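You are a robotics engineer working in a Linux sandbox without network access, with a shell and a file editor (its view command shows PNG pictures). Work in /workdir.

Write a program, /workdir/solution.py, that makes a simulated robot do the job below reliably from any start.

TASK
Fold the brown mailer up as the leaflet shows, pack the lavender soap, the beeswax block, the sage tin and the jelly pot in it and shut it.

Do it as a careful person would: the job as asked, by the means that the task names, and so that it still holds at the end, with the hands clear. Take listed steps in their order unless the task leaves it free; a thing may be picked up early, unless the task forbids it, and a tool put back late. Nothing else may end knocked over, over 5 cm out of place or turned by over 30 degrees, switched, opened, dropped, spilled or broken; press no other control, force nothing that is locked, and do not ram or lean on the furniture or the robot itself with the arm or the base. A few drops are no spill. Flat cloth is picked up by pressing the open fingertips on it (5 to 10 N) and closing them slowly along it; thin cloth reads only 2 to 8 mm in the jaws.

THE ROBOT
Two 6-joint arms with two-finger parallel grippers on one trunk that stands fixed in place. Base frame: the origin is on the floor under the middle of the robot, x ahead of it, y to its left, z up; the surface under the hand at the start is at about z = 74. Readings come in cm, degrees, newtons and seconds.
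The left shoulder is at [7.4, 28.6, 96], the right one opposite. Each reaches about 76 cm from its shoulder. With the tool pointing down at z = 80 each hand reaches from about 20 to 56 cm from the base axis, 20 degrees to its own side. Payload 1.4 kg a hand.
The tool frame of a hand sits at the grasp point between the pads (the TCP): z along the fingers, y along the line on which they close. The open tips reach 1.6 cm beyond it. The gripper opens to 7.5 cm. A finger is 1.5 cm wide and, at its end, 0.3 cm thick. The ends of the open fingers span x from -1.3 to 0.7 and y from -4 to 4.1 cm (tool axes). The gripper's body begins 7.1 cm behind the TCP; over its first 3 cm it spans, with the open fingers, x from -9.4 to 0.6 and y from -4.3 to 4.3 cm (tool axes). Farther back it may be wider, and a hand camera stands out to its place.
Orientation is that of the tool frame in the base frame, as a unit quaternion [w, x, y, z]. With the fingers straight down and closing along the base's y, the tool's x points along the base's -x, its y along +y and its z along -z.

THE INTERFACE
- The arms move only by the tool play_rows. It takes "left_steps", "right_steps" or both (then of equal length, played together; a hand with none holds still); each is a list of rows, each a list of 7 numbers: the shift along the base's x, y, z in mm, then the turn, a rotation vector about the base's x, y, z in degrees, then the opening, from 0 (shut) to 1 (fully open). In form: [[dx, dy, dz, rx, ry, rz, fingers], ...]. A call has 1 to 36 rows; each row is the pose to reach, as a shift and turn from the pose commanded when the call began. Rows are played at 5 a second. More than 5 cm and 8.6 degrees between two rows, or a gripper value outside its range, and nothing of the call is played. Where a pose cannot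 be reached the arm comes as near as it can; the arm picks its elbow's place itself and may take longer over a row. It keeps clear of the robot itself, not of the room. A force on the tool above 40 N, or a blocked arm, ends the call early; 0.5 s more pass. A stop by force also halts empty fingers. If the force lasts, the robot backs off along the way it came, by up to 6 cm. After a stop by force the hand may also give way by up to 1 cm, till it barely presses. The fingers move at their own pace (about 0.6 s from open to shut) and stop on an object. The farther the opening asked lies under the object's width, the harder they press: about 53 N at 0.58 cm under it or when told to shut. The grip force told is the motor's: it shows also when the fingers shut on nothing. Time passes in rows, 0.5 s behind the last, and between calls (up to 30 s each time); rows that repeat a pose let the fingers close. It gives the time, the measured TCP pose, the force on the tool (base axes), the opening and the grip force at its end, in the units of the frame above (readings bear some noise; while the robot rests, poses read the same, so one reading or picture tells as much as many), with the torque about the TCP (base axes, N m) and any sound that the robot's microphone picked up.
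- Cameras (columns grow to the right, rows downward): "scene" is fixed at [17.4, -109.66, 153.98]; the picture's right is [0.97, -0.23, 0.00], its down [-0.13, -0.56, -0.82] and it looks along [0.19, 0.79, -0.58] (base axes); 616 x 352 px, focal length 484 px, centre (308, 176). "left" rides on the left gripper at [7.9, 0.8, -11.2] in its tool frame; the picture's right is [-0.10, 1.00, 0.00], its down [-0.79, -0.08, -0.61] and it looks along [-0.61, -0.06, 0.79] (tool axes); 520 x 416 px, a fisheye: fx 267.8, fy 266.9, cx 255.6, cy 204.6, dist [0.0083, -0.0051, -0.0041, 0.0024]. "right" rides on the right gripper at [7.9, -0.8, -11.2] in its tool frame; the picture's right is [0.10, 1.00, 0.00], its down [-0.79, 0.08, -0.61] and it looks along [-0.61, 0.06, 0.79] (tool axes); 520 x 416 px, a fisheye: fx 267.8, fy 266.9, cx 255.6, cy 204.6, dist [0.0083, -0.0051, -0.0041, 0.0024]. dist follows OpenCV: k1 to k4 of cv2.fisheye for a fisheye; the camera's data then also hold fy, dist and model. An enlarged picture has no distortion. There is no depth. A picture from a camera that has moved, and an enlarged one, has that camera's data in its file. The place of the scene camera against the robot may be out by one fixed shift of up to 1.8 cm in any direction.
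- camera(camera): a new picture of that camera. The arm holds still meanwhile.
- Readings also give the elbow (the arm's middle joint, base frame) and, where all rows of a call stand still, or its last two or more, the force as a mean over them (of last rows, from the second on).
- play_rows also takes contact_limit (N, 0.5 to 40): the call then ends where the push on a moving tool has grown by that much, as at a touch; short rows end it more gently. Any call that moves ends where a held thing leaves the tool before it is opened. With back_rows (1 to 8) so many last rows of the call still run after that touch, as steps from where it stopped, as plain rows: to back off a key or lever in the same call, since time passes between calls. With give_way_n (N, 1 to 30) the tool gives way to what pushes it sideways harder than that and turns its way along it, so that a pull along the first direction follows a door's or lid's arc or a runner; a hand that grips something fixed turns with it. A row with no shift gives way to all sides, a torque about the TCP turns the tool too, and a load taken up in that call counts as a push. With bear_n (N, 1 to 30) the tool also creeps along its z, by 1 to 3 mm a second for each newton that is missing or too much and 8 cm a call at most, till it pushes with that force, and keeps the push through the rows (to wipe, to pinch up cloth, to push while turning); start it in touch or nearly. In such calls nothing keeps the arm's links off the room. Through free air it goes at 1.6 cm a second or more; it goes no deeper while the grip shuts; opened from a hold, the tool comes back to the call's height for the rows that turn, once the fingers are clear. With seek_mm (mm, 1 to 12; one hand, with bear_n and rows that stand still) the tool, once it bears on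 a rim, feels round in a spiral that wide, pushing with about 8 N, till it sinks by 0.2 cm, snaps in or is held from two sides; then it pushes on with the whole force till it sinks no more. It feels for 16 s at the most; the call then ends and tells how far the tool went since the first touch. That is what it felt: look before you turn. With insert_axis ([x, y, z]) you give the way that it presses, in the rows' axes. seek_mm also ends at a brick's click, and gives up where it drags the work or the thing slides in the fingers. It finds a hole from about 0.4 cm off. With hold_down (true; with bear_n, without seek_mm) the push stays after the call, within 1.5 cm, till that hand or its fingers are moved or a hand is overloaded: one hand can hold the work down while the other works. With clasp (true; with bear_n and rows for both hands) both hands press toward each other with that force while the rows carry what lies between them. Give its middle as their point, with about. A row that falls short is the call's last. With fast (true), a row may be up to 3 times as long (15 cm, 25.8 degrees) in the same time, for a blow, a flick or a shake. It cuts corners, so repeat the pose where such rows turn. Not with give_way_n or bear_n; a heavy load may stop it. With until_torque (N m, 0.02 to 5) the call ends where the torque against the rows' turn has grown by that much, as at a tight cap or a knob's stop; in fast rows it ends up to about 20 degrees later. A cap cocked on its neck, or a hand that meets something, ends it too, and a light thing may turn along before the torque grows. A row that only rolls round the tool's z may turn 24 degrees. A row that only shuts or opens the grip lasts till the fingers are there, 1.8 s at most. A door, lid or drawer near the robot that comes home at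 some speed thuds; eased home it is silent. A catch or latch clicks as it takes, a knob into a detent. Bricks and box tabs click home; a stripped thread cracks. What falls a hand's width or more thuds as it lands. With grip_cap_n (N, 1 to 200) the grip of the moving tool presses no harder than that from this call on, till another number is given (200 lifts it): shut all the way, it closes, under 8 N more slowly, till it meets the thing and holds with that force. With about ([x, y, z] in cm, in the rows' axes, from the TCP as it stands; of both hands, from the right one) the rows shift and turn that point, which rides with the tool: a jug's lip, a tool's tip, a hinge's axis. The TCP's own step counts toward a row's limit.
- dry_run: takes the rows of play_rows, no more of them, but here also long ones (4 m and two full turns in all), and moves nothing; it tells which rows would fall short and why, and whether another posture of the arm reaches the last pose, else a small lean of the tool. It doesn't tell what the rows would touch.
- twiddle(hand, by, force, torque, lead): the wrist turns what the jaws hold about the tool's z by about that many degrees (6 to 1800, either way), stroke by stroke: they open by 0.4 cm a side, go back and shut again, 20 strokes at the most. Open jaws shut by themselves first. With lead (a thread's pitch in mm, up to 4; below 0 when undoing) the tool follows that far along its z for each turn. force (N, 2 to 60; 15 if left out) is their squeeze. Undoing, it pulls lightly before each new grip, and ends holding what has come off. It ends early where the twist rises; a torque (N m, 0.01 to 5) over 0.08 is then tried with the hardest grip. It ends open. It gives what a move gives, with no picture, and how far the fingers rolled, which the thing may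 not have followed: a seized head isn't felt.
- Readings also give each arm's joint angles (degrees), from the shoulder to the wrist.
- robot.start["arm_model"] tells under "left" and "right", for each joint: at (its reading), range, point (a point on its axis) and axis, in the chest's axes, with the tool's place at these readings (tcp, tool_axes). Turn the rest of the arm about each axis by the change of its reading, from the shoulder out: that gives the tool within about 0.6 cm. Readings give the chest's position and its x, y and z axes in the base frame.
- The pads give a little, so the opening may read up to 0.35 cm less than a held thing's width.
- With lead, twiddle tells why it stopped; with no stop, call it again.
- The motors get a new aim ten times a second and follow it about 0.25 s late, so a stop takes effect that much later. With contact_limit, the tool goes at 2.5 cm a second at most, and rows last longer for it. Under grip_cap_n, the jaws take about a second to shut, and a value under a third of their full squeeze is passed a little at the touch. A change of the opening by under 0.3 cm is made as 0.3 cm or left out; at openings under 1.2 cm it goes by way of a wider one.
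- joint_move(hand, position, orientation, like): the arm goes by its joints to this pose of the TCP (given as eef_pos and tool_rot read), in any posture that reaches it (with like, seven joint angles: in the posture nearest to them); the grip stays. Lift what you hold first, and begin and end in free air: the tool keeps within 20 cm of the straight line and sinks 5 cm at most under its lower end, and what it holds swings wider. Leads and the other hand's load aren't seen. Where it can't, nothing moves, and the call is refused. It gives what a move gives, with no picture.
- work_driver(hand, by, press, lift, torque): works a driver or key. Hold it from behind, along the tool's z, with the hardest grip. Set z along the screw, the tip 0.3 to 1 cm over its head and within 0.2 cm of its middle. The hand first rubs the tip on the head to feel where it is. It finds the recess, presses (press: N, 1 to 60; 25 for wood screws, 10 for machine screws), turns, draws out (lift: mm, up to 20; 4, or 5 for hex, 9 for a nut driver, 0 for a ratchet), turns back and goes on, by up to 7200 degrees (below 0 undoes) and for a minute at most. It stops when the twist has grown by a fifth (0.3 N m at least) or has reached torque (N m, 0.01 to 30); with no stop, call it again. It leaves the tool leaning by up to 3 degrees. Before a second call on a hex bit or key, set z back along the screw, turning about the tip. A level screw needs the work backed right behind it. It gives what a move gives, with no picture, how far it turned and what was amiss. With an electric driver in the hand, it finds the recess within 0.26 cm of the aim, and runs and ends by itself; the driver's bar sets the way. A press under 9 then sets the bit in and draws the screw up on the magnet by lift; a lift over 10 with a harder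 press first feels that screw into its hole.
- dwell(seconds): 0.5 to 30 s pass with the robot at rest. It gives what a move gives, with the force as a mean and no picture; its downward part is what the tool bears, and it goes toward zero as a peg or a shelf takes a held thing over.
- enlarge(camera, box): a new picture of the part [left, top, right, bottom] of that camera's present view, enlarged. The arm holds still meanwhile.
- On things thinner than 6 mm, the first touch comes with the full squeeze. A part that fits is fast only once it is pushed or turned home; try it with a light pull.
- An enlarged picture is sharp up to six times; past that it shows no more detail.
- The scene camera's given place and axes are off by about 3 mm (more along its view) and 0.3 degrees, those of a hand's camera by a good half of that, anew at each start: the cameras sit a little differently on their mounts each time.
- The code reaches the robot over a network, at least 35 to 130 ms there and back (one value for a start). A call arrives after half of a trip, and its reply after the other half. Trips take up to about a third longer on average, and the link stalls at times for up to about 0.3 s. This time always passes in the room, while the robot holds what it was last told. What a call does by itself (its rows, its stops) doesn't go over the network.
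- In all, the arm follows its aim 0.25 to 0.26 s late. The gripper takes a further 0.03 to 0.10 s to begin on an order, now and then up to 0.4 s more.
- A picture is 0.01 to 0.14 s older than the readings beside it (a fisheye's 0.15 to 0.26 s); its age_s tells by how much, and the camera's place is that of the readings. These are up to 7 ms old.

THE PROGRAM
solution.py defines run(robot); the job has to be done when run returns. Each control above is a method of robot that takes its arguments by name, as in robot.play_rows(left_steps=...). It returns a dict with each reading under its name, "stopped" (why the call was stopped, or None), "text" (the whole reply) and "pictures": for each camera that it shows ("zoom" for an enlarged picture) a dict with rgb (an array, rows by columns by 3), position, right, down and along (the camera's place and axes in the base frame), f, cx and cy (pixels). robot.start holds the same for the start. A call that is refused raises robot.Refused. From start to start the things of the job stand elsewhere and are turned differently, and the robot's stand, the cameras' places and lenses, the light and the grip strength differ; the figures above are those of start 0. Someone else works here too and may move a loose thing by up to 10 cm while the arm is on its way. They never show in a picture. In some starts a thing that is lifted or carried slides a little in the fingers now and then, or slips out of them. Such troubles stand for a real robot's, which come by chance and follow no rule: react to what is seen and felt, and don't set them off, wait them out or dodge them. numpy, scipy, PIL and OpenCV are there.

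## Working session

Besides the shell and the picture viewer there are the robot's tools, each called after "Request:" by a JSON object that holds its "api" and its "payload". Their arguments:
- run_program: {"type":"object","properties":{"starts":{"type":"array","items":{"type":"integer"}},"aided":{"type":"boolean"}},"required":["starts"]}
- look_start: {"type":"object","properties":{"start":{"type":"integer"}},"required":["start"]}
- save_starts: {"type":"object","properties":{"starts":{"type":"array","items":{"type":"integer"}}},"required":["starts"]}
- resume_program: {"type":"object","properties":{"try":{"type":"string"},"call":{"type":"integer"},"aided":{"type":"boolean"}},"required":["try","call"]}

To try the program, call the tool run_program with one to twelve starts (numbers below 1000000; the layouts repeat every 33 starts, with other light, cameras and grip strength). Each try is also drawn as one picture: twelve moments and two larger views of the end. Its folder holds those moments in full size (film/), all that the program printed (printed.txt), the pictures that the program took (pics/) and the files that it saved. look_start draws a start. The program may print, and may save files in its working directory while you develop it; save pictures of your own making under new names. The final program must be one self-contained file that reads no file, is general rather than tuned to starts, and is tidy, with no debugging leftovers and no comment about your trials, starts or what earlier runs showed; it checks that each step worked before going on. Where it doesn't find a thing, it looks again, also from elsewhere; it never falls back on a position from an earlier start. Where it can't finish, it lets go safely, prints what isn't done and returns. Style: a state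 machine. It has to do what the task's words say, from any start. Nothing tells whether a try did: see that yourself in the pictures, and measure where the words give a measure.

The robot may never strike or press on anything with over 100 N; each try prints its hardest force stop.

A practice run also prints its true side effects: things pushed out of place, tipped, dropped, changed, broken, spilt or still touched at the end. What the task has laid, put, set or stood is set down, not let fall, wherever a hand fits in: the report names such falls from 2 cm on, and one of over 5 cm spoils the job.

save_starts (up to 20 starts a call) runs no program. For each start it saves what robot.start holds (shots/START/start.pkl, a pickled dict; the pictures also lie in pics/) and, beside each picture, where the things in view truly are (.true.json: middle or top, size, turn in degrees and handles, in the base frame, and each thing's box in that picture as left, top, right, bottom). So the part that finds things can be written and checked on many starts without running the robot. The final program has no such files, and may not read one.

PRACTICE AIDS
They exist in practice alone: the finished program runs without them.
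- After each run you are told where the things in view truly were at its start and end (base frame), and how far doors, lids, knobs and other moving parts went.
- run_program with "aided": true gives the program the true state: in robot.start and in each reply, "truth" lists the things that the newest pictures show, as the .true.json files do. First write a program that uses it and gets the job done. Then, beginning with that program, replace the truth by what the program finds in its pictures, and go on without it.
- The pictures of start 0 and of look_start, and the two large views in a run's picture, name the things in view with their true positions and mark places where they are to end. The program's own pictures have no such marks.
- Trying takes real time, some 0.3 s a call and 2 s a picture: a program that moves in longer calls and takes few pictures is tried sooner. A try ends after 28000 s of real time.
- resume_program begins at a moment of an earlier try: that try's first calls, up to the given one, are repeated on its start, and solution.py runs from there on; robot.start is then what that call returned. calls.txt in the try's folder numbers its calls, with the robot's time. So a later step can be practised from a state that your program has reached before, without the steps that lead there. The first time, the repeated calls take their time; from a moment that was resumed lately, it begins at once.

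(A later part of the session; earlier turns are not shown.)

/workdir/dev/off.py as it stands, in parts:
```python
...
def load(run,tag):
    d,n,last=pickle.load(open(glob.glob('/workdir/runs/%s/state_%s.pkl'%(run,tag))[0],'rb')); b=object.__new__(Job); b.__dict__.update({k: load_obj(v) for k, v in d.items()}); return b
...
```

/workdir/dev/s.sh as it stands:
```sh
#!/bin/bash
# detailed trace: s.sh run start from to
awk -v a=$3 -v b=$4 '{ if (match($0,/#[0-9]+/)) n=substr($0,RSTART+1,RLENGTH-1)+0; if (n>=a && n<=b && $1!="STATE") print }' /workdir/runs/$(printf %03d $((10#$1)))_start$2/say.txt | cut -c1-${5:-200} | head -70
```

```bash
cd /workdir/dev; ./s.sh 76 4 172 187 190 | grep -v "touch_down"; echo; ./s.sh 76 0 263 281 190 | grep -v "touch_down"; grep -h "plan_push\|plan_hold" ../runs/076_start4/say.txt | tail -n 3; python3 - <<'EOF'
import pickle
for run,ns in (('076_start4',(183,184,185)),('076_start6',(83,84))):
    f=open('/workdir/runs/%s/log.pkl'%run,'rb')
    while 1:
        try: e=pickle.load(f)
        except EOFError: break
        if e['n'] in ns: print(e['n'],e['name'],e['r'].get('stopped'),e['r']['text'][:330].replace('\n',' | '))
EOF
ls ../runs/076_start4/film ../runs/076_start0/film | tr '\n' ' '; grep -E "^ *(184|185|186)\b" ../runs/076_start4/calls.txt | cut -c1-80;  grep -E "^ *(275|276|277|278)\b" ../runs/076_start0/calls.txt | cut -c1-80
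```

```text
#172 let_go<hold l[-0.7 0.1 2.7] lag[0.1 -0.1 0.3] F[0 0 -2] w0.0 | 
   #174 look l 0.71 [36.3  3.5] -27.2 
#178 bear_down<hold l[-3. 14.2 0.2] lag[0.1 -0.2 0.4] F[-2 -2 25] w0.0 | 
   #182 look r 0.65 [36.4  3.4] -27.1 
#183 bend<crease r[17. -8.4 4.] lag[-0.1 0.1 -0.2] F[-3 0 2] w0.0 | 
#184 bend r[-0.2 -8.3 6.7] lag[-1.9 0.3 -1.2] F[-2 -19 16] w0.0 | BOX 35.8 3.8 -30 t2 wingR 3 outerR -7 topR 5
#186 bend r[-2. -7.3 6.5] lag[-0.2 -0. -0.3] F[0 0 1] w0.0 | BOX 35.8 3.8 -31 t0 outerR 0 lid 92
#186 recover !! #197 Tro not found: the mailer @  | boxerr[1. -0.7 3.9] back 52(b38) lid 51(b1) tR 1

#263 let_go<hold r[-0.2 -0.5 2.9] lag[0.1 0.1 0.1] F[0 1 -1] w0.0 | 
   #265 look r 0.77 [ 39.8 -11.7] 16.7 
#270 bear_down<hold r[-3.4 -14.3 0.3] lag[0.1 0.3 0.3] F[0 1 27] w0.0 | 
   #272 look l 0.69 [ 39.9 -11.8] 16.9 
#273 bend<crease l[17.1 8.3 4.5] lag[-0. -0.1 -0.3] F[-5 1 1] w0.0 | 
#274 bend l[0.2 9. 7.1] lag[-2.5 -1.1 -1.4] F[2 15 13] w0.0 | BOX 36.4 -12.3 28 t2 frontearR 2 backearR -2 outerL -9 back 102
#275 bend l[-0.7 8.6 7.1] lag[-2.6 -0.7 -3.3] F[0 21 19] w0.0 | BOX 36.0 -12.9 30 t2
#276 bend l[-1.5 8.1 7.] lag[-2.4 -0.2 -5.4] F[0 24 23] w0.0 | BOX 35.8 -13.5 32 t2 backearL 41
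#277 bend l[-2.2 7.9 7.] lag[-2.5 0.3 -5.7] F[0 20 20] w0.0 | BOX 35.5 -14.0 34 t2
#279 bend l[11.8 8.1 9.7] lag[0.1 0.1 -0.2] F[-4 0 1] w0.0 | BOX 34.0 -14.6 40 t0 back 61
#280 reach_for<bend l[11.8 17.5 9.6] lag[0.1 -0. 0.6] F[4 0 -1] w0.0 | 
   #281 look l 0.04 [ 39.9 -11.8] 16.9 back 81~7(61) backearL 42~6(?) wingL 6~6(6)
   #281 look l 0.05 [ 39.9 -11.8] 16.9 back 81~7(61) backearL 42~6(?) wingL 6~6(6)
#281 recover | beL 22(b42)
   plan plan_push<choose<bend l 150.6 0s (-20 -57 c177) (-20 -57 c177) [14.6 17.6  7.9]
   plan plan_push<choose<bend r inf 0s (-20 57 c-177) (50 57 c146) [ 14.6 -17.6   7.9]
   plan plan_hold<choose<bend l 0.3 1s (20 0 c99) (20 0 c99) [ 0.3 -0.2  0.4]
   plan plan_push<choose<bend r 0.4 0s (-20 57 c-177) (-20 57 c-177) [ 16.8 -17.6   4.4]
   plan plan_hold<choose<bend l 0.4 0s (5 -29 c-124) (5 -29 c-124) [-3.1 13.9  0.6]
183 play_rows None time: 320.0 | left_eef_pos: [40.66, 17.89, 75.54] | left_tool_rot: [-0.152, -0.271, 0.93, -0.198] | left_force: [-0.4, -2.4, 26.9] | left_ft_torque: [-0.08, -0.05, 0.01] | left_width: 0.0 | left_grip_force: 44.4 | left_joint angles: [3.7, 53.0, 0.0, 90.7, 45.7, 62.5, 33.9] | left_elbow: [29.01, 28.49, 111.89] | right_eef_pos: [47.42, -13.28, 78.8
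184 play_rows None time: 327.4 | left_eef_pos: [40.65, 17.92, 75.52] | left_tool_rot: [-0.15, -0.268, 0.931, -0.198] | left_force: [-1.9, 1.5, 27.3] | left_ft_torque: [-0.16, -0.06, 0.05] | left_width: 0.0 | left_grip_force: 44.8 | left_joint angles: [3.7, 52.9, 0.0, 90.8, 45.6, 62.6, 33.6] | left_elbow: [29.01, 28.49, 111.89] | right_eef_pos: [32.04, -4.96, 81.83]
185 play_rows None time: 328.6 | left_eef_pos: [40.64, 17.9, 75.53] | left_tool_rot: [-0.15, -0.268, 0.931, -0.197] | left_force: [-3.4, 0.5, 27.4] | left_ft_torque: [-0.11, -0.16, 0.02] | left_width: 0.0 | left_grip_force: 44.3 | left_joint angles: [3.8, 52.9, 0.0, 90.8, 45.6, 62.7, 33.6] | left_elbow: [29.01, 28.49, 111.89] | right_eef_pos: [30.67, -3.21, 81.32] | 
83 play_rows stopped in row 7 (left hand): the held thing left the tool; the commanded pose is now the measured one time: 143.7 | left_eef_pos: [49.66, 2.86, 78.57] | left_tool_rot: [0.067, -0.045, 0.839, -0.539] | left_force: [-0.6, 0.2, -1.1] | left_ft_torque: [-0.06, -0.04, -0.03] | left_width: 5.04 | left_grip_force: 0.9 | left_joint angles: [14.3, 59.0, 0.0, 91.9, -13.5, 33.9, 43.9] | left_elbow: [29.9, 23.92, 109.59] | right_eef_pos: [41.17, -7.81, 76.27
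84 joint_move None time: 144.4 | left_eef_pos: [49.69, 2.9, 78.57] | left_tool_rot: [0.067, -0.045, 0.839, -0.539] | left_force: [-0.5, 0.1, -0.5] | left_ft_torque: [-0.08, -0.06, -0.02] | left_width: 5.04 | left_grip_force: 0.7 | left_joint angles: [14.3, 59.0, 0.0, 91.9, -13.5, 33.9, 43.9] | left_elbow: [29.9, 23.92, 109.59] | right_eef_pos: [41.18, -7.77, 76.3] | 
../runs/076_start0/film: 00_0s.png 01_29s.png 02_58s.png 03_88s.png 04_125s.png 05_167s.png 06_225s.png 07_282s.png 08_351s.png 09_443s.png 10_607s.png 11_715s.png  ../runs/076_start4/film: 00_0s.png 01_25s.png 02_48s.png 03_74s.png 04_99s.png 05_125s.png 06_150s.png 07_188s.png 08_235s.png 09_294s.png 10_346s.png 11_426s.png 184 327.4 s play_rows
185 328.6 s play_rows
186 329.4 s joint_move
275 486.1 s play_rows
276 487.3 s play_rows
277 488.2 s play_rows
278 513.8 s dwell
```

```bash
cd /workdir/dev
./s.sh 76 8 199 262 170 | grep -v "touch_down\|plan \|let_go"
```

```text
   #199 look r 0.86 [44.9 -5.4] -21.6 back 40~1(40) backearR 16~1(13)
   #202 look l 0.81 [45.2 -5.2] -22.2 
#207 bear_down<hold l[-3.6 14. 0.2] lag[0.2 -0.1 0.4] F[0 0 26] w0.0 | 
   #209 look r 0.81 [45.2 -5.3] -21.9 
#210 bend<crease r[17.1 -8.5 4.4] lag[-0.3 0.2 -0.2] F[-4 1 1] w0.0 | 
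#211 bend r[-2. -8.3 5.9] lag[-0.5 0.3 -0.2] F[1 -4 5] w0.0 | backearR -6 backearL -6
#213 bend r[11.3 -8.2 10.] lag[-0.1 -0. -0.] F[-4 2 0] w0.0 | backearR -2 backearL -1 lid 6 back 85
#214 reach_for<bend r[11.1 -17.5 10.2] lag[0.1 0. 0.4] F[-2 1 1] w0.0 | 
   #215 look r 0.59 [45.  -5.5] -22.1 back 86~7(?) backearR 15~6(-2) wingR 3~6(2)
   #217 look r 0.9 [45.  -5.4] -22.3 back 86~1(85) backearR 2~2(-2) wingR 2~1(2)
#199 back_wall bend:back | back 85 lid 6 beR -2(b2)
   #224 look r 0.84 [45.1 -5.6] -22.1 
#225 twist<seize<haul r[6.1 -11.1 10.8] lag[0.3 0.1 0.1] F[0 1 2] w3.0 | 
#229 grip<seize<haul r[6.4 -11. 10.9] lag[-0. 0. -0.] F[-1 1 1] w0.2 | 
#230 haul<place r[6.2 -3.5 11.] lag[-0.1 0.2 0.1] F[-4 1 0] w0.2 | BOX 43.6 0.2 -4 t0 wingR -2
#231 grip<release<haul r[6.4 -11.2 10.7] lag[0.2 0.2 0.3] F[-3 1 0] w2.0 | 
#232 reach_for<release<haul r[6.4 -15.1 13.3] lag[0. 0. 0.6] F[0 0 -2] w2.0 | 
   #233 look r 0.64 [43.4  0.1] -4.7 back 87~5(85) wingR 2~5(-1)
   #235 look r 0.9 [43.6  0.1] -4.7 back 86~1(85) wingR -1~1(-1)
#217 place haul | BOX 43.6 0.2 -4
   #239 look l 0.88 [43.7  0.2] -4.7 
#240 scoop_front<front_wall l[-12.5 6.1 3.8] lag[0.3 -0.3 0.1] F[-2 1 0] w7.5 | 
   #244 look r 0.82 [43.8  0.3] -4.4 
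#245 twist<seize<scoop_fron r[6.5 -9.9 9.1] lag[0.2 0. -0.1] F[0 1 1] w3.1 | 
#246 grip<seize<scoop_front r[6.5 -10. 9.1] lag[0.1 0.1 -0.] F[0 0 0] w0.2 | 
#247 scoop_front<front_wall r[8.3 -10.1 15.9] lag[-0.4 0.1 0.2] F[-3 1 0] w0.2 | BOX 44.0 0.0 -3 t9 lid 3 back 70
#248 scoop_front<front_wall l[-6.9 6.2 3.7] lag[0.4 -0.4 0.4] F[-2 3 1] w7.5 | BOX 43.8 0.0 -5 t8
#251 scoop_front<front_wall r[8.1 -10.1 9.1] lag[-0.2 0.1 -0.2] F[0 0 2] w0.2 | BOX 44.0 0.3 -5 t13 back 90
#252 grip<release<scoop_fro r[8.2 -10.1 9.] lag[-0.2 0.1 -0.] F[1 1 1] w2.0 | back 86
#253 reach_for<release<scoo r[8.7 -14.5 11.4] lag[-0.2 0.1 -0.2] F[-3 0 0] w2.0 | wingR 0
#254 TRAVEL right True BOX 48.3 0.7 2 t0 back 75
#255 scoop_front<front_wall r[0.8 -3.9 0.7] lag[0. 0.1 -0.1] F[0 0 1] w0.0 | 
#256 scoop_front<front_wall r[0.8 -4. 0.4] lag[-0. 0.2 0.2] F[1 0 14] w0.0 | 
#257 bear_down<scoop_front r[0.3 -4.5 -0.5] lag[0.5 0.6 0.9] F[0 1 28] w0.0 | 
#258 scoop_front l[-2.2 6.2 6.4] lag[-1.2 0.1 -0.8] F[-1 1 2] w2.4 | 
#259 scoop_front l[-7.6 5.9 5.8] lag[-0.6 0.4 -0.9] F[1 -1 0] w2.4 | 
#260 reach_for<scoop_front l[-10.7 6. 7.9] lag[-0.1 0.3 0.] F[1 -1 0] w2.4 | 
   #262 look l 0.12 [43.8  0.3] -4.4 front 52~10(0) back 86~7(75) wingR -2~7(1)
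   #262 look l 0.16 [43.8  0.3] -4.4 front 52~10(0) back 86~7(75) wingR -2~7(1)
#235 front_wall scoop_front:l !! #262 Tro the mailer is not where it was @ watch<gauge | BOX 48.2 0.7 2 boxerr[-4.4 -0.4 -6.4] front 0(b52) back 75(b86)
#262 recover | front 0(b28)
```

```bash
cd /workdir/dev; cat src/k_pack.py
```

```text
# ---------------------------------------------------------------- carrying the goods

SLOTS = {'jelly pot': (3.3, 5.2), 'sage tin': (-1.9, 5.0), 'lavender soap': (0.4, -5.3), 'beeswax block': (0.4, -0.2)}


def slot_of(thing):
    return flat_pose(*SLOTS[thing.name], 0, CARD)


class Packer(Folder):
    """Takes the goods up and sets them down."""

    def __init__(self, robot):
        super().__init__(robot)
        self.carrier = self.carried = self.held = None

    def plan_setting(self, side, thing, held, places, width, heights):
        """How a hand is to stand at a thing that lies at one of these places, and above it."""
        settings, dislike = thing.settings()
        poses = (np.array(places)[:, None] @ settings @ held).reshape(-1, 4, 4)
        return self.plan_rigid(side, [Station(poses, width, dislike=np.tile(dislike, len(places)))]
                               + [Station(shifted(poses, z * Z), width) for z in heights])

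    def plan_take(self, side, thing, lean):
        return self.plan_setting(side, thing, thing.held(lean), [inverse(self.belief.box) @ thing.pose], min(thing.size[1] + 2.6, OPEN), (4,))

    def plan_put(self, side, thing, held, places):
        return self.plan_setting(side, thing, held, places, thing.size[1] + 0.7, (3.5, 7.2) if places[0][2, 3] > CARD / 2 else (2.3,))

    def plan_carry(self, thing, places):
        """The hand and the lean of its fingers with which a thing gets to one of these places best."""
        best = AWKWARD, None, None
        for side in sorted(SIDES, key=lambda side: -SIGN[side] * thing.pose[1, 3]):
            for lean in (25, 35, 15, 45, 0):
                take = self.plan_take(side, thing, lean).cost
                if take < best[0] > 0.7:
                    put = self.plan_put(side, thing, thing.held(lean), places).cost
                    best = min(best, (max(take, put) + 0.3 * min(take, put), side, lean), key=lambda plan: plan[0])
        return best[1:]

    def spot(self, side, thing, shift, degrees):
        """Fits a thing to a picture from close by; gives the motion from where it was thought to be."""
        before = thing.pose
        found, score = thing.fit(*self.sight(self.shoot(side)), before, shift, 0.5, degrees)
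        if score < thing.least:
            thing.pose = None
            raise Trouble(f'the {thing.name} is not where it was')
        thing.pose = pose(turn(Z, wrap(yaw_of(found) - yaw_of(before), 180)) @ before[:3, :3], found[:3, 3])
        return thing.pose @ inverse(before)

    def take_up(self, thing, places):
        self.let_go()
        self.mind(but=thing)
        side, lean = self.plan_carry(thing, places)
        if side is None:
            raise Trouble(f'no hand can carry the {thing.name}')
        self.retire(OTHER[side])
        for shift, degrees in ((1.6, 60), (0.8, 15), (0.8, 15)):
            self.mind(but=thing)
            course = self.plan_take(side, thing, lean)
            self.mind()
            if course.cost >= AWKWARD:
                raise Trouble(f'the {side} hand finds no room at the {thing.name}')
            self.bring(side, course.ways[1])
            self.settle([side])
            planned = self.belief.box @ course.ways[0].T
            down = self.spot(side, thing, shift, degrees) @ planned
            if np.less(gap(planned, down), (1.0, 8)).all():
                break
        self.move({side: [shifted(down, 3.5 * Z), down]}, speed=1.2)
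        self.settle([side], 0.2, 2)
        self.busy.add(side)
        self.grip(side, 0, grip_cap_n=25)
        self.carrier, self.carried = side, thing
        self.held = thing.held(np.degrees(np.arctan2(-down[2, 0], -down[2, 2])))
        self.check_grip()
        self.move({side: shifted(down, 2.3 * Z)}, speed=1.0)
        self.check_grip()
        self.mind(but=thing)
        self.fit_held(self.shoot(side))

    def check_grip(self):
        thing = self.carried
        if abs(self.arms[self.carrier].width + 0.2 - thing.size[1]) > 0.55:
            self.carrier = self.carried = thing.pose = None
            raise Trouble(f'the {thing.name} is not in the fingers')

    def fit_held(self, shot):
        found, score = self.carried.fit(shot['view'], shot['mount'], inverse(self.held), 0.4, 0.3, 2)
        if score > self.carried.least:
            found[1, 3] = 0
            self.held = inverse(found)

    def set_down(self, places):
        side, thing = self.carrier, self.carried
        self.mind(but=thing)
        course = self.plan_put(side, thing, self.held, places)
        if course.cost >= AWKWARD:
            raise Trouble(f'the {side} hand finds no room to set the {thing.name} down')
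        setting, rise = course.ways[0].T @ inverse(self.held), course.ways[-1].T[2, 3] - course.ways[0].T[2, 3]
        self.bring(side, Way(course.ways[-1].T), load=thing.load(self.held))
        self.settle([side])
        self.check_grip()
        self.fit_held(self.watch(side) if rise > 5 else self.shoot(side))
        down = setting @ self.held
        self.go({side: [shifted(down, rise * Z), shifted(down, 1.2 * Z)]}, speed=1.2)
        self.settle([side], tries=2)
        self.go({side: shifted(down, -(0.3 if rise > 5 else 0.7) * Z)}, speed=0.5)
        self.check_grip()
        self.grip(side, course.ways[0].grip if rise > 5 else thing.size[1] + 2)
        place = self.tool(side) @ inverse(self.held)
        thing.pose = flat_pose(*place[:2, 3], yaw_of(place), TABLE + places[0][2, 3])
        self.carrier = self.carried = None
        self.go({side: shifted(down, max(rise, 4) * Z)}, speed=1.2, grip_cap_n=200)
        self.busy.discard(side)
        self.mind()
```

```bash
cd /workdir/dev; ./s.sh 76 0 26 42 150 | grep -v "plan "; echo; ./s.sh 76 0 66 72 150 | grep -v "plan "; echo; ./s.sh 76 8 36 41 150 | grep -v "plan "; echo; ./s.sh 76 8 92 101 150 | grep -v "plan "; echo; ./s.sh 76 8 113 127 150 | grep -v "plan "; ls ../runs/076_start8/pics | grep png | sed -n 5,32p | tr '\n' ' '; ls ../runs/076_start8/shot_* | sed 's/.*shot_//' | sort -n | sed -n 5,32p | tr '\n' ' '
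```

```text
#26 TRAVEL right True SOAP [ -5.9 -27.9   3.4] t1
#31 set_down<clear r[-4.7 -28.6 1.7] lag[0.7 -0.3 -0.2] F[0 1 1] w4.3 | SOAP [ -6.1 -27.9   2.8] t1
#34 set_down<clear r[-4.2 -28.9 0.1] lag[0.2 0.1 -0.4] F[-2 1 6] w4.3 | SOAP [ -5.6 -28.2   1.2] t1
#35 grip<set_down<clear r[-3.8 -28.5 0.1] lag[-0.2 -0.4 -0.5] F[-1 2 7] w6.4 | 
#36 set_down<clear r[-3.6 -28.6 4.3] lag[-0.4 -0.3 0.1] F[0 0 -1] w6.4 | 
#40 take_up<clear<work r[-5.2 -28.6 0.4] lag[0.4 -0.3 0.2] F[0 0 1] w7.0 | 
#42 grip<take_up<clear r[-4.8 -29. 0.6] lag[-0.1 0.1 0.] F[-2 2 1] w5.1 | 
#36 clear !! #42 Tro the lavender soap is not in the fingers @ check_grip<take_up | 
#42 recover | 

#70 TRAVEL right True POT [-18.5 -12.5   1.9] t0
#72 recover | 

#37 TRAVEL left True TIN [-17.4  33.7   1.2] t0
#41 recover | 

#98 take_up<clear<work l[1. 31.1 1.2] lag[0.1 0.1 -0.5] F[0 1 2] w5.8 | 
#101 grip<take_up<clear l[0.9 31.1 1.2] lag[0.2 0.1 -0.5] F[3 -2 6] w3.6 | BLOCK [ 1.  29.8  1. ] t0
#101 recover | 

   #113 look l 0.98 [45.6 -5.6] -23.2 
   #113 look r 0.99 [45.6 -5.5] -23.1 
#113 clear | 
#127 back_wall flick_ear:r | beR 11
007_right.png 009_left.png 012_right.png 014_left.png 017_right.png 024_right.png 030_right.png 036_right.png 051_left.png 061_left.png 065_right.png 069_left.png 073_right.png 076_left.png 078_right.png 080_left.png 083_right.png 090_right.png 097_right.png 100_right.png 113_left.png 119_left.png 134_left.png 137_right.png 141_left.png 145_right.png 147_left.png 149_right.png 12.pkl 14.pkl 19.pkl 24.pkl 29.pkl 41.pkl 49.pkl 52.pkl 55.pkl 58.pkl 60.pkl 62.pkl 64.pkl 66.pkl 72.pkl 78.pkl 81.pkl 92.pkl 97.pkl 110.pkl 113.pkl 116.pkl 119.pkl 121.pkl 123.pkl 125.pkl 127.pkl 129.pkl 
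```

```bash
cd /workdir/dev; cat src/g_things.py
```

```text
# ---------------------------------------------------------------- the goods

WORK_AREA = 10, 78, 62


def plum(brown, green):
    return ramp(0.25 * brown - green, 0.08, 0.15) * ramp(-green, -0.02, 0.04) * ramp(brown, 0.02, 0.12)


def sage(brown, green):
    return ramp(green - 0.3 * brown, 0.02, 0.12) * ramp(-brown, -0.7, -0.5)


def lavender(brown, green):
    return ramp(-green - 0.4 * brown, 0.06, 0.2)


def honey(brown, green):
    return ramp(brown, 0.55, 1.0) * ramp(green - 0.19 * brown, 0.02, 0.09)


def prism_edges(corners, low, high, step=0.6):
    """Samples (point, way along, normals of the two faces, way out) on the edges of an upright prism."""
    rows = []
    normals = [np.cross(unit(b - a), Z) for a, b in zip(corners, np.roll(corners, -1, axis=0))]
    for a, b, n, before in zip(corners, np.roll(corners, -1, axis=0), normals, np.roll(normals, 1, axis=0)):
        for p, q, m in ((a + low * Z, b + low * Z, -Z), (a + high * Z, b + high * Z, Z), (a + low * Z, a + high * Z, before)):
            count = max(1, round(np.linalg.norm(q - p) / step))
            rows += [(p + (k + 0.5) / count * (q - p), (q - p) / count, n, m, n + m) for k in range(count)]
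    return np.array(rows)


def painted(edges, face, out):
    """The same samples as the border of a colour on one of their faces."""
    return np.stack([edges[:, 0], edges[:, 1], edges[:, face], 0 * edges[:, 0], edges[:, out]], axis=1)


def circle(diameter):
    return np.array([heading(a) for a in range(0, 360, 15)]) * diameter / 2


def oblong(length, width):
    return np.array([(1, 1, 0), (-1, 1, 0), (-1, -1, 0), (1, -1, 0)]) * (length / 2, width / 2, 0)


class Thing:
    """One of the goods. Its frame lies in the middle of its underside, x along its length."""

    def __init__(self, name, size, least, tint, tinted, plain=np.zeros((0, 5, 3))):
        """least: the score below which a picture does not show it; tinted: the edges at which its colour ends; plain: the other edges of its outline."""
        self.name, self.size, self.round, self.tint = name, np.array(size), size[0] == size[1], tint
        self.edges, self.tinted = np.vstack([tinted, plain]), np.arange(len(tinted) + len(plain)) < len(tinted)
        rim = prism_edges(circle(size[0]) if self.round else oblong(*size[:2]), 0, 0)[:, 0]
        self.shell = np.unique(np.vstack([rim + z * Z for z in np.linspace(0.3, size[2], 5)] + [rim * k + size[2] * Z for k in (0.3, 0.65)]), axis=0)
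        self.least, self.pose = least, None

    def likeness(self, view, poses, reach):
        """For each of its poses (camera's frame), how well the picture bears out its colour's border and its outline."""
        points, along, first, second, out = np.einsum('kij,mnj->nkmi', poses[:, :3, :3], self.edges, optimize=True)
        points = points + poses[:, None, :3, 3]
        across = np.cross(along, points)
        length = np.linalg.norm(across, axis=2) + 1e-9
        weights = length * (((first * points).sum(axis=2) < 0) != ((second * points).sum(axis=2) < 0))
        across *= (np.sign((across * out).sum(axis=2)) * reach / view.f[0] * np.linalg.norm(points, axis=2) / length)[..., None]
        soft = cv2.GaussianBlur(view.colours, (0, 0), 0.8)
        image = cv2.GaussianBlur(np.dstack([view.colours, self.tint(soft[..., 1], soft[..., 2])]), (0, 0), reach / 2.5)
        step = sample(image, view.project(points - across)) - sample(image, view.project(points + across))
        values = np.where(self.tinted, step[..., 3], ramp(np.abs(step[..., :3]) @ (0.7, 1, 2), 0.05, 0.4))
        shares = [(values * weights)[:, k].sum(axis=1) / (weights[:, k].sum(axis=1) + 1e-9) for k in (self.tinted, ~self.tinted) if k.any()]
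        return np.mean(shares, axis=0)

    def fit(self, view, camera, guess, shift, rise, degrees):
        """Its pose near a guess (both in the camera pose's frame of reference), and how well it fits."""
        random, best = np.random.default_rng(0), np.zeros((1, 4))
        spread = np.array([shift, shift, rise, 0 if self.round else degrees])
        pixels = view.f[0] / np.linalg.norm(guess[:3, 3] - camera[:3, 3])
        for count, scale, reach in ((400, 1.0, 0.45), (200, 0.3, 0.25), (120, 0.1, 0.12), (80, 0.04, 0.12)):
            draws = np.vstack([best, best[random.integers(len(best), size=count)] + scale * random.normal(size=(count, 4))])
            poses = np.tile(np.eye(4), (len(draws), 1, 1))
            poses[:, :3, :3], poses[:, :3, 3] = turns(Z, draws[:, 3] * spread[3]).as_matrix(), draws[:, :3] * spread[:3]
            scores = self.likeness(view, inverse(camera) @ guess @ poses, max(reach * pixels, 1.8))
            order = np.argsort(0.01 * draws[:, 2] ** 2 - scores)
            best = draws[order[:8]]
        return guess @ poses[order[0]], scores[order[0]]

    def sightings(self, view, camera):
        """Poses on the table (base frame) at which the picture may show it, with their scores."""
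        soft = cv2.GaussianBlur(view.colours, (0, 0), 1.2)
        glow = cv2.GaussianBlur(self.tint(soft[..., 1], soft[..., 2]) * ramp(soft[..., 0], -1.9, -1.5), (0, 0), 5)
        rows, columns = np.nonzero((glow == cv2.dilate(glow, np.ones((25, 25), np.uint8))) & (glow > 0.04))
        found = []
        for k in np.argsort(-glow[rows, columns]):
            ray = camera[:3, :3] @ view.rays([columns[k], rows[k]])
            place = camera[:3, 3] + ray * (TABLE + self.size[2] / 2 - camera[2, 3]) / min(ray[2], -1e-3)
            if WORK_AREA[0] < place[0] < WORK_AREA[1] and abs(place[1]) < WORK_AREA[2] and ray[2] < -0.45 and len(found) < 4:
                ring = view.project(apply(inverse(camera), place + np.vstack([circle(self.size[0] + d) for d in (3, 6)])))
                ground = ramp(sample(view.bare + view.card, ring[None]).mean(), 0.4, 0.75)
                if ground > 0:
                    place, score = self.fit(view, camera, flat_pose(*place[:2], 0), 1.3, 0.8, 90)
                    found.append((place, score * ground))
        return found

    def points(self):
        return apply(self.pose, self.shell)

    def held(self, lean):
        """The tool's pose (own frame) as it holds the thing by its sides, the fingers leaning like this."""
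        along = leaning(0, lean)
        tip = self.size[2] / 2 * Z + 0.7 * along
        tip[2] = max(tip[2], 0.5 + 0.6 * abs(along[0]))
        return hand(tip, along, -X)

    def load(self, held):
        """Balls (tool frame) that fill it as it is held."""
        radius = self.size[2] / 2 + 0.3
        reach = np.maximum(self.size[:2] / 2 - 0.7 * radius, 0)
        centres = [(x * reach[0], y * reach[1], self.size[2] / 2) for x in (-1, 0, 1) for y in (-1, 1)]
        return np.c_[apply(inverse(held), centres), np.full(6, radius)]

    def settings(self):
        """The ways in which it can be taken up or set down, turned and a little tilted, and how bad each is."""
        yaws = range(0, 360, 15 if self.round else 180)
        tilts = [(X, 0)] + [(X, a * s) for a in (6, 12, 17, 24, 30) for s in (1, -1)] + [(Y, 8), (Y, -8)]
        poses = [pose(turn(Z, yaw) @ turn(axis, tilt), abs(np.radians(tilt)) * (self.size[1::-1] @ axis[:2]) / 2 * Z)
                 for yaw in yaws for axis, tilt in tilts]
        return np.array(poses), np.array([(tilt / 20) ** 2 for _ in yaws for _, tilt in tilts])


def make_things():
    jar, lid = prism_edges(circle(3.95), 0.1, 3.0), prism_edges(circle(4.2), 3.0, 3.85)
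    band, bar = prism_edges(oblong(2.95, 4.3), 0.1, 2.38), prism_edges(oblong(6.8, 4.2), 0.1, 2.3)
    ends = band[:, 2:4, 0] != 0
    return [Thing('jelly pot', (4.3, 4.3, 3.9), 0.45, plum, painted(jar[jar[:, 3, 2] != 0], 2, 3), np.vstack([jar[jar[:, 3, 2] < 1], lid[lid[:, 3, 2] > -1]])),
            Thing('sage tin', (4.9, 4.9, 2.4), 0.25, sage, prism_edges(circle(4.75), 0.08, 2.38)),
            Thing('lavender soap', (7.0, 4.4, 2.4), 0.25, lavender,
                  np.vstack([band[~ends.any(axis=1)], painted(band[ends[:, 0]], 3, 2), painted(band[ends[:, 1]], 2, 3)]), bar[np.abs(bar[:, 0, 0]) > 1.5]),
            Thing('beeswax block', (6.4, 3.2, 2.0), 0.35, honey, prism_edges(oblong(6.28, 3.08), 0.06, 1.94))]
```

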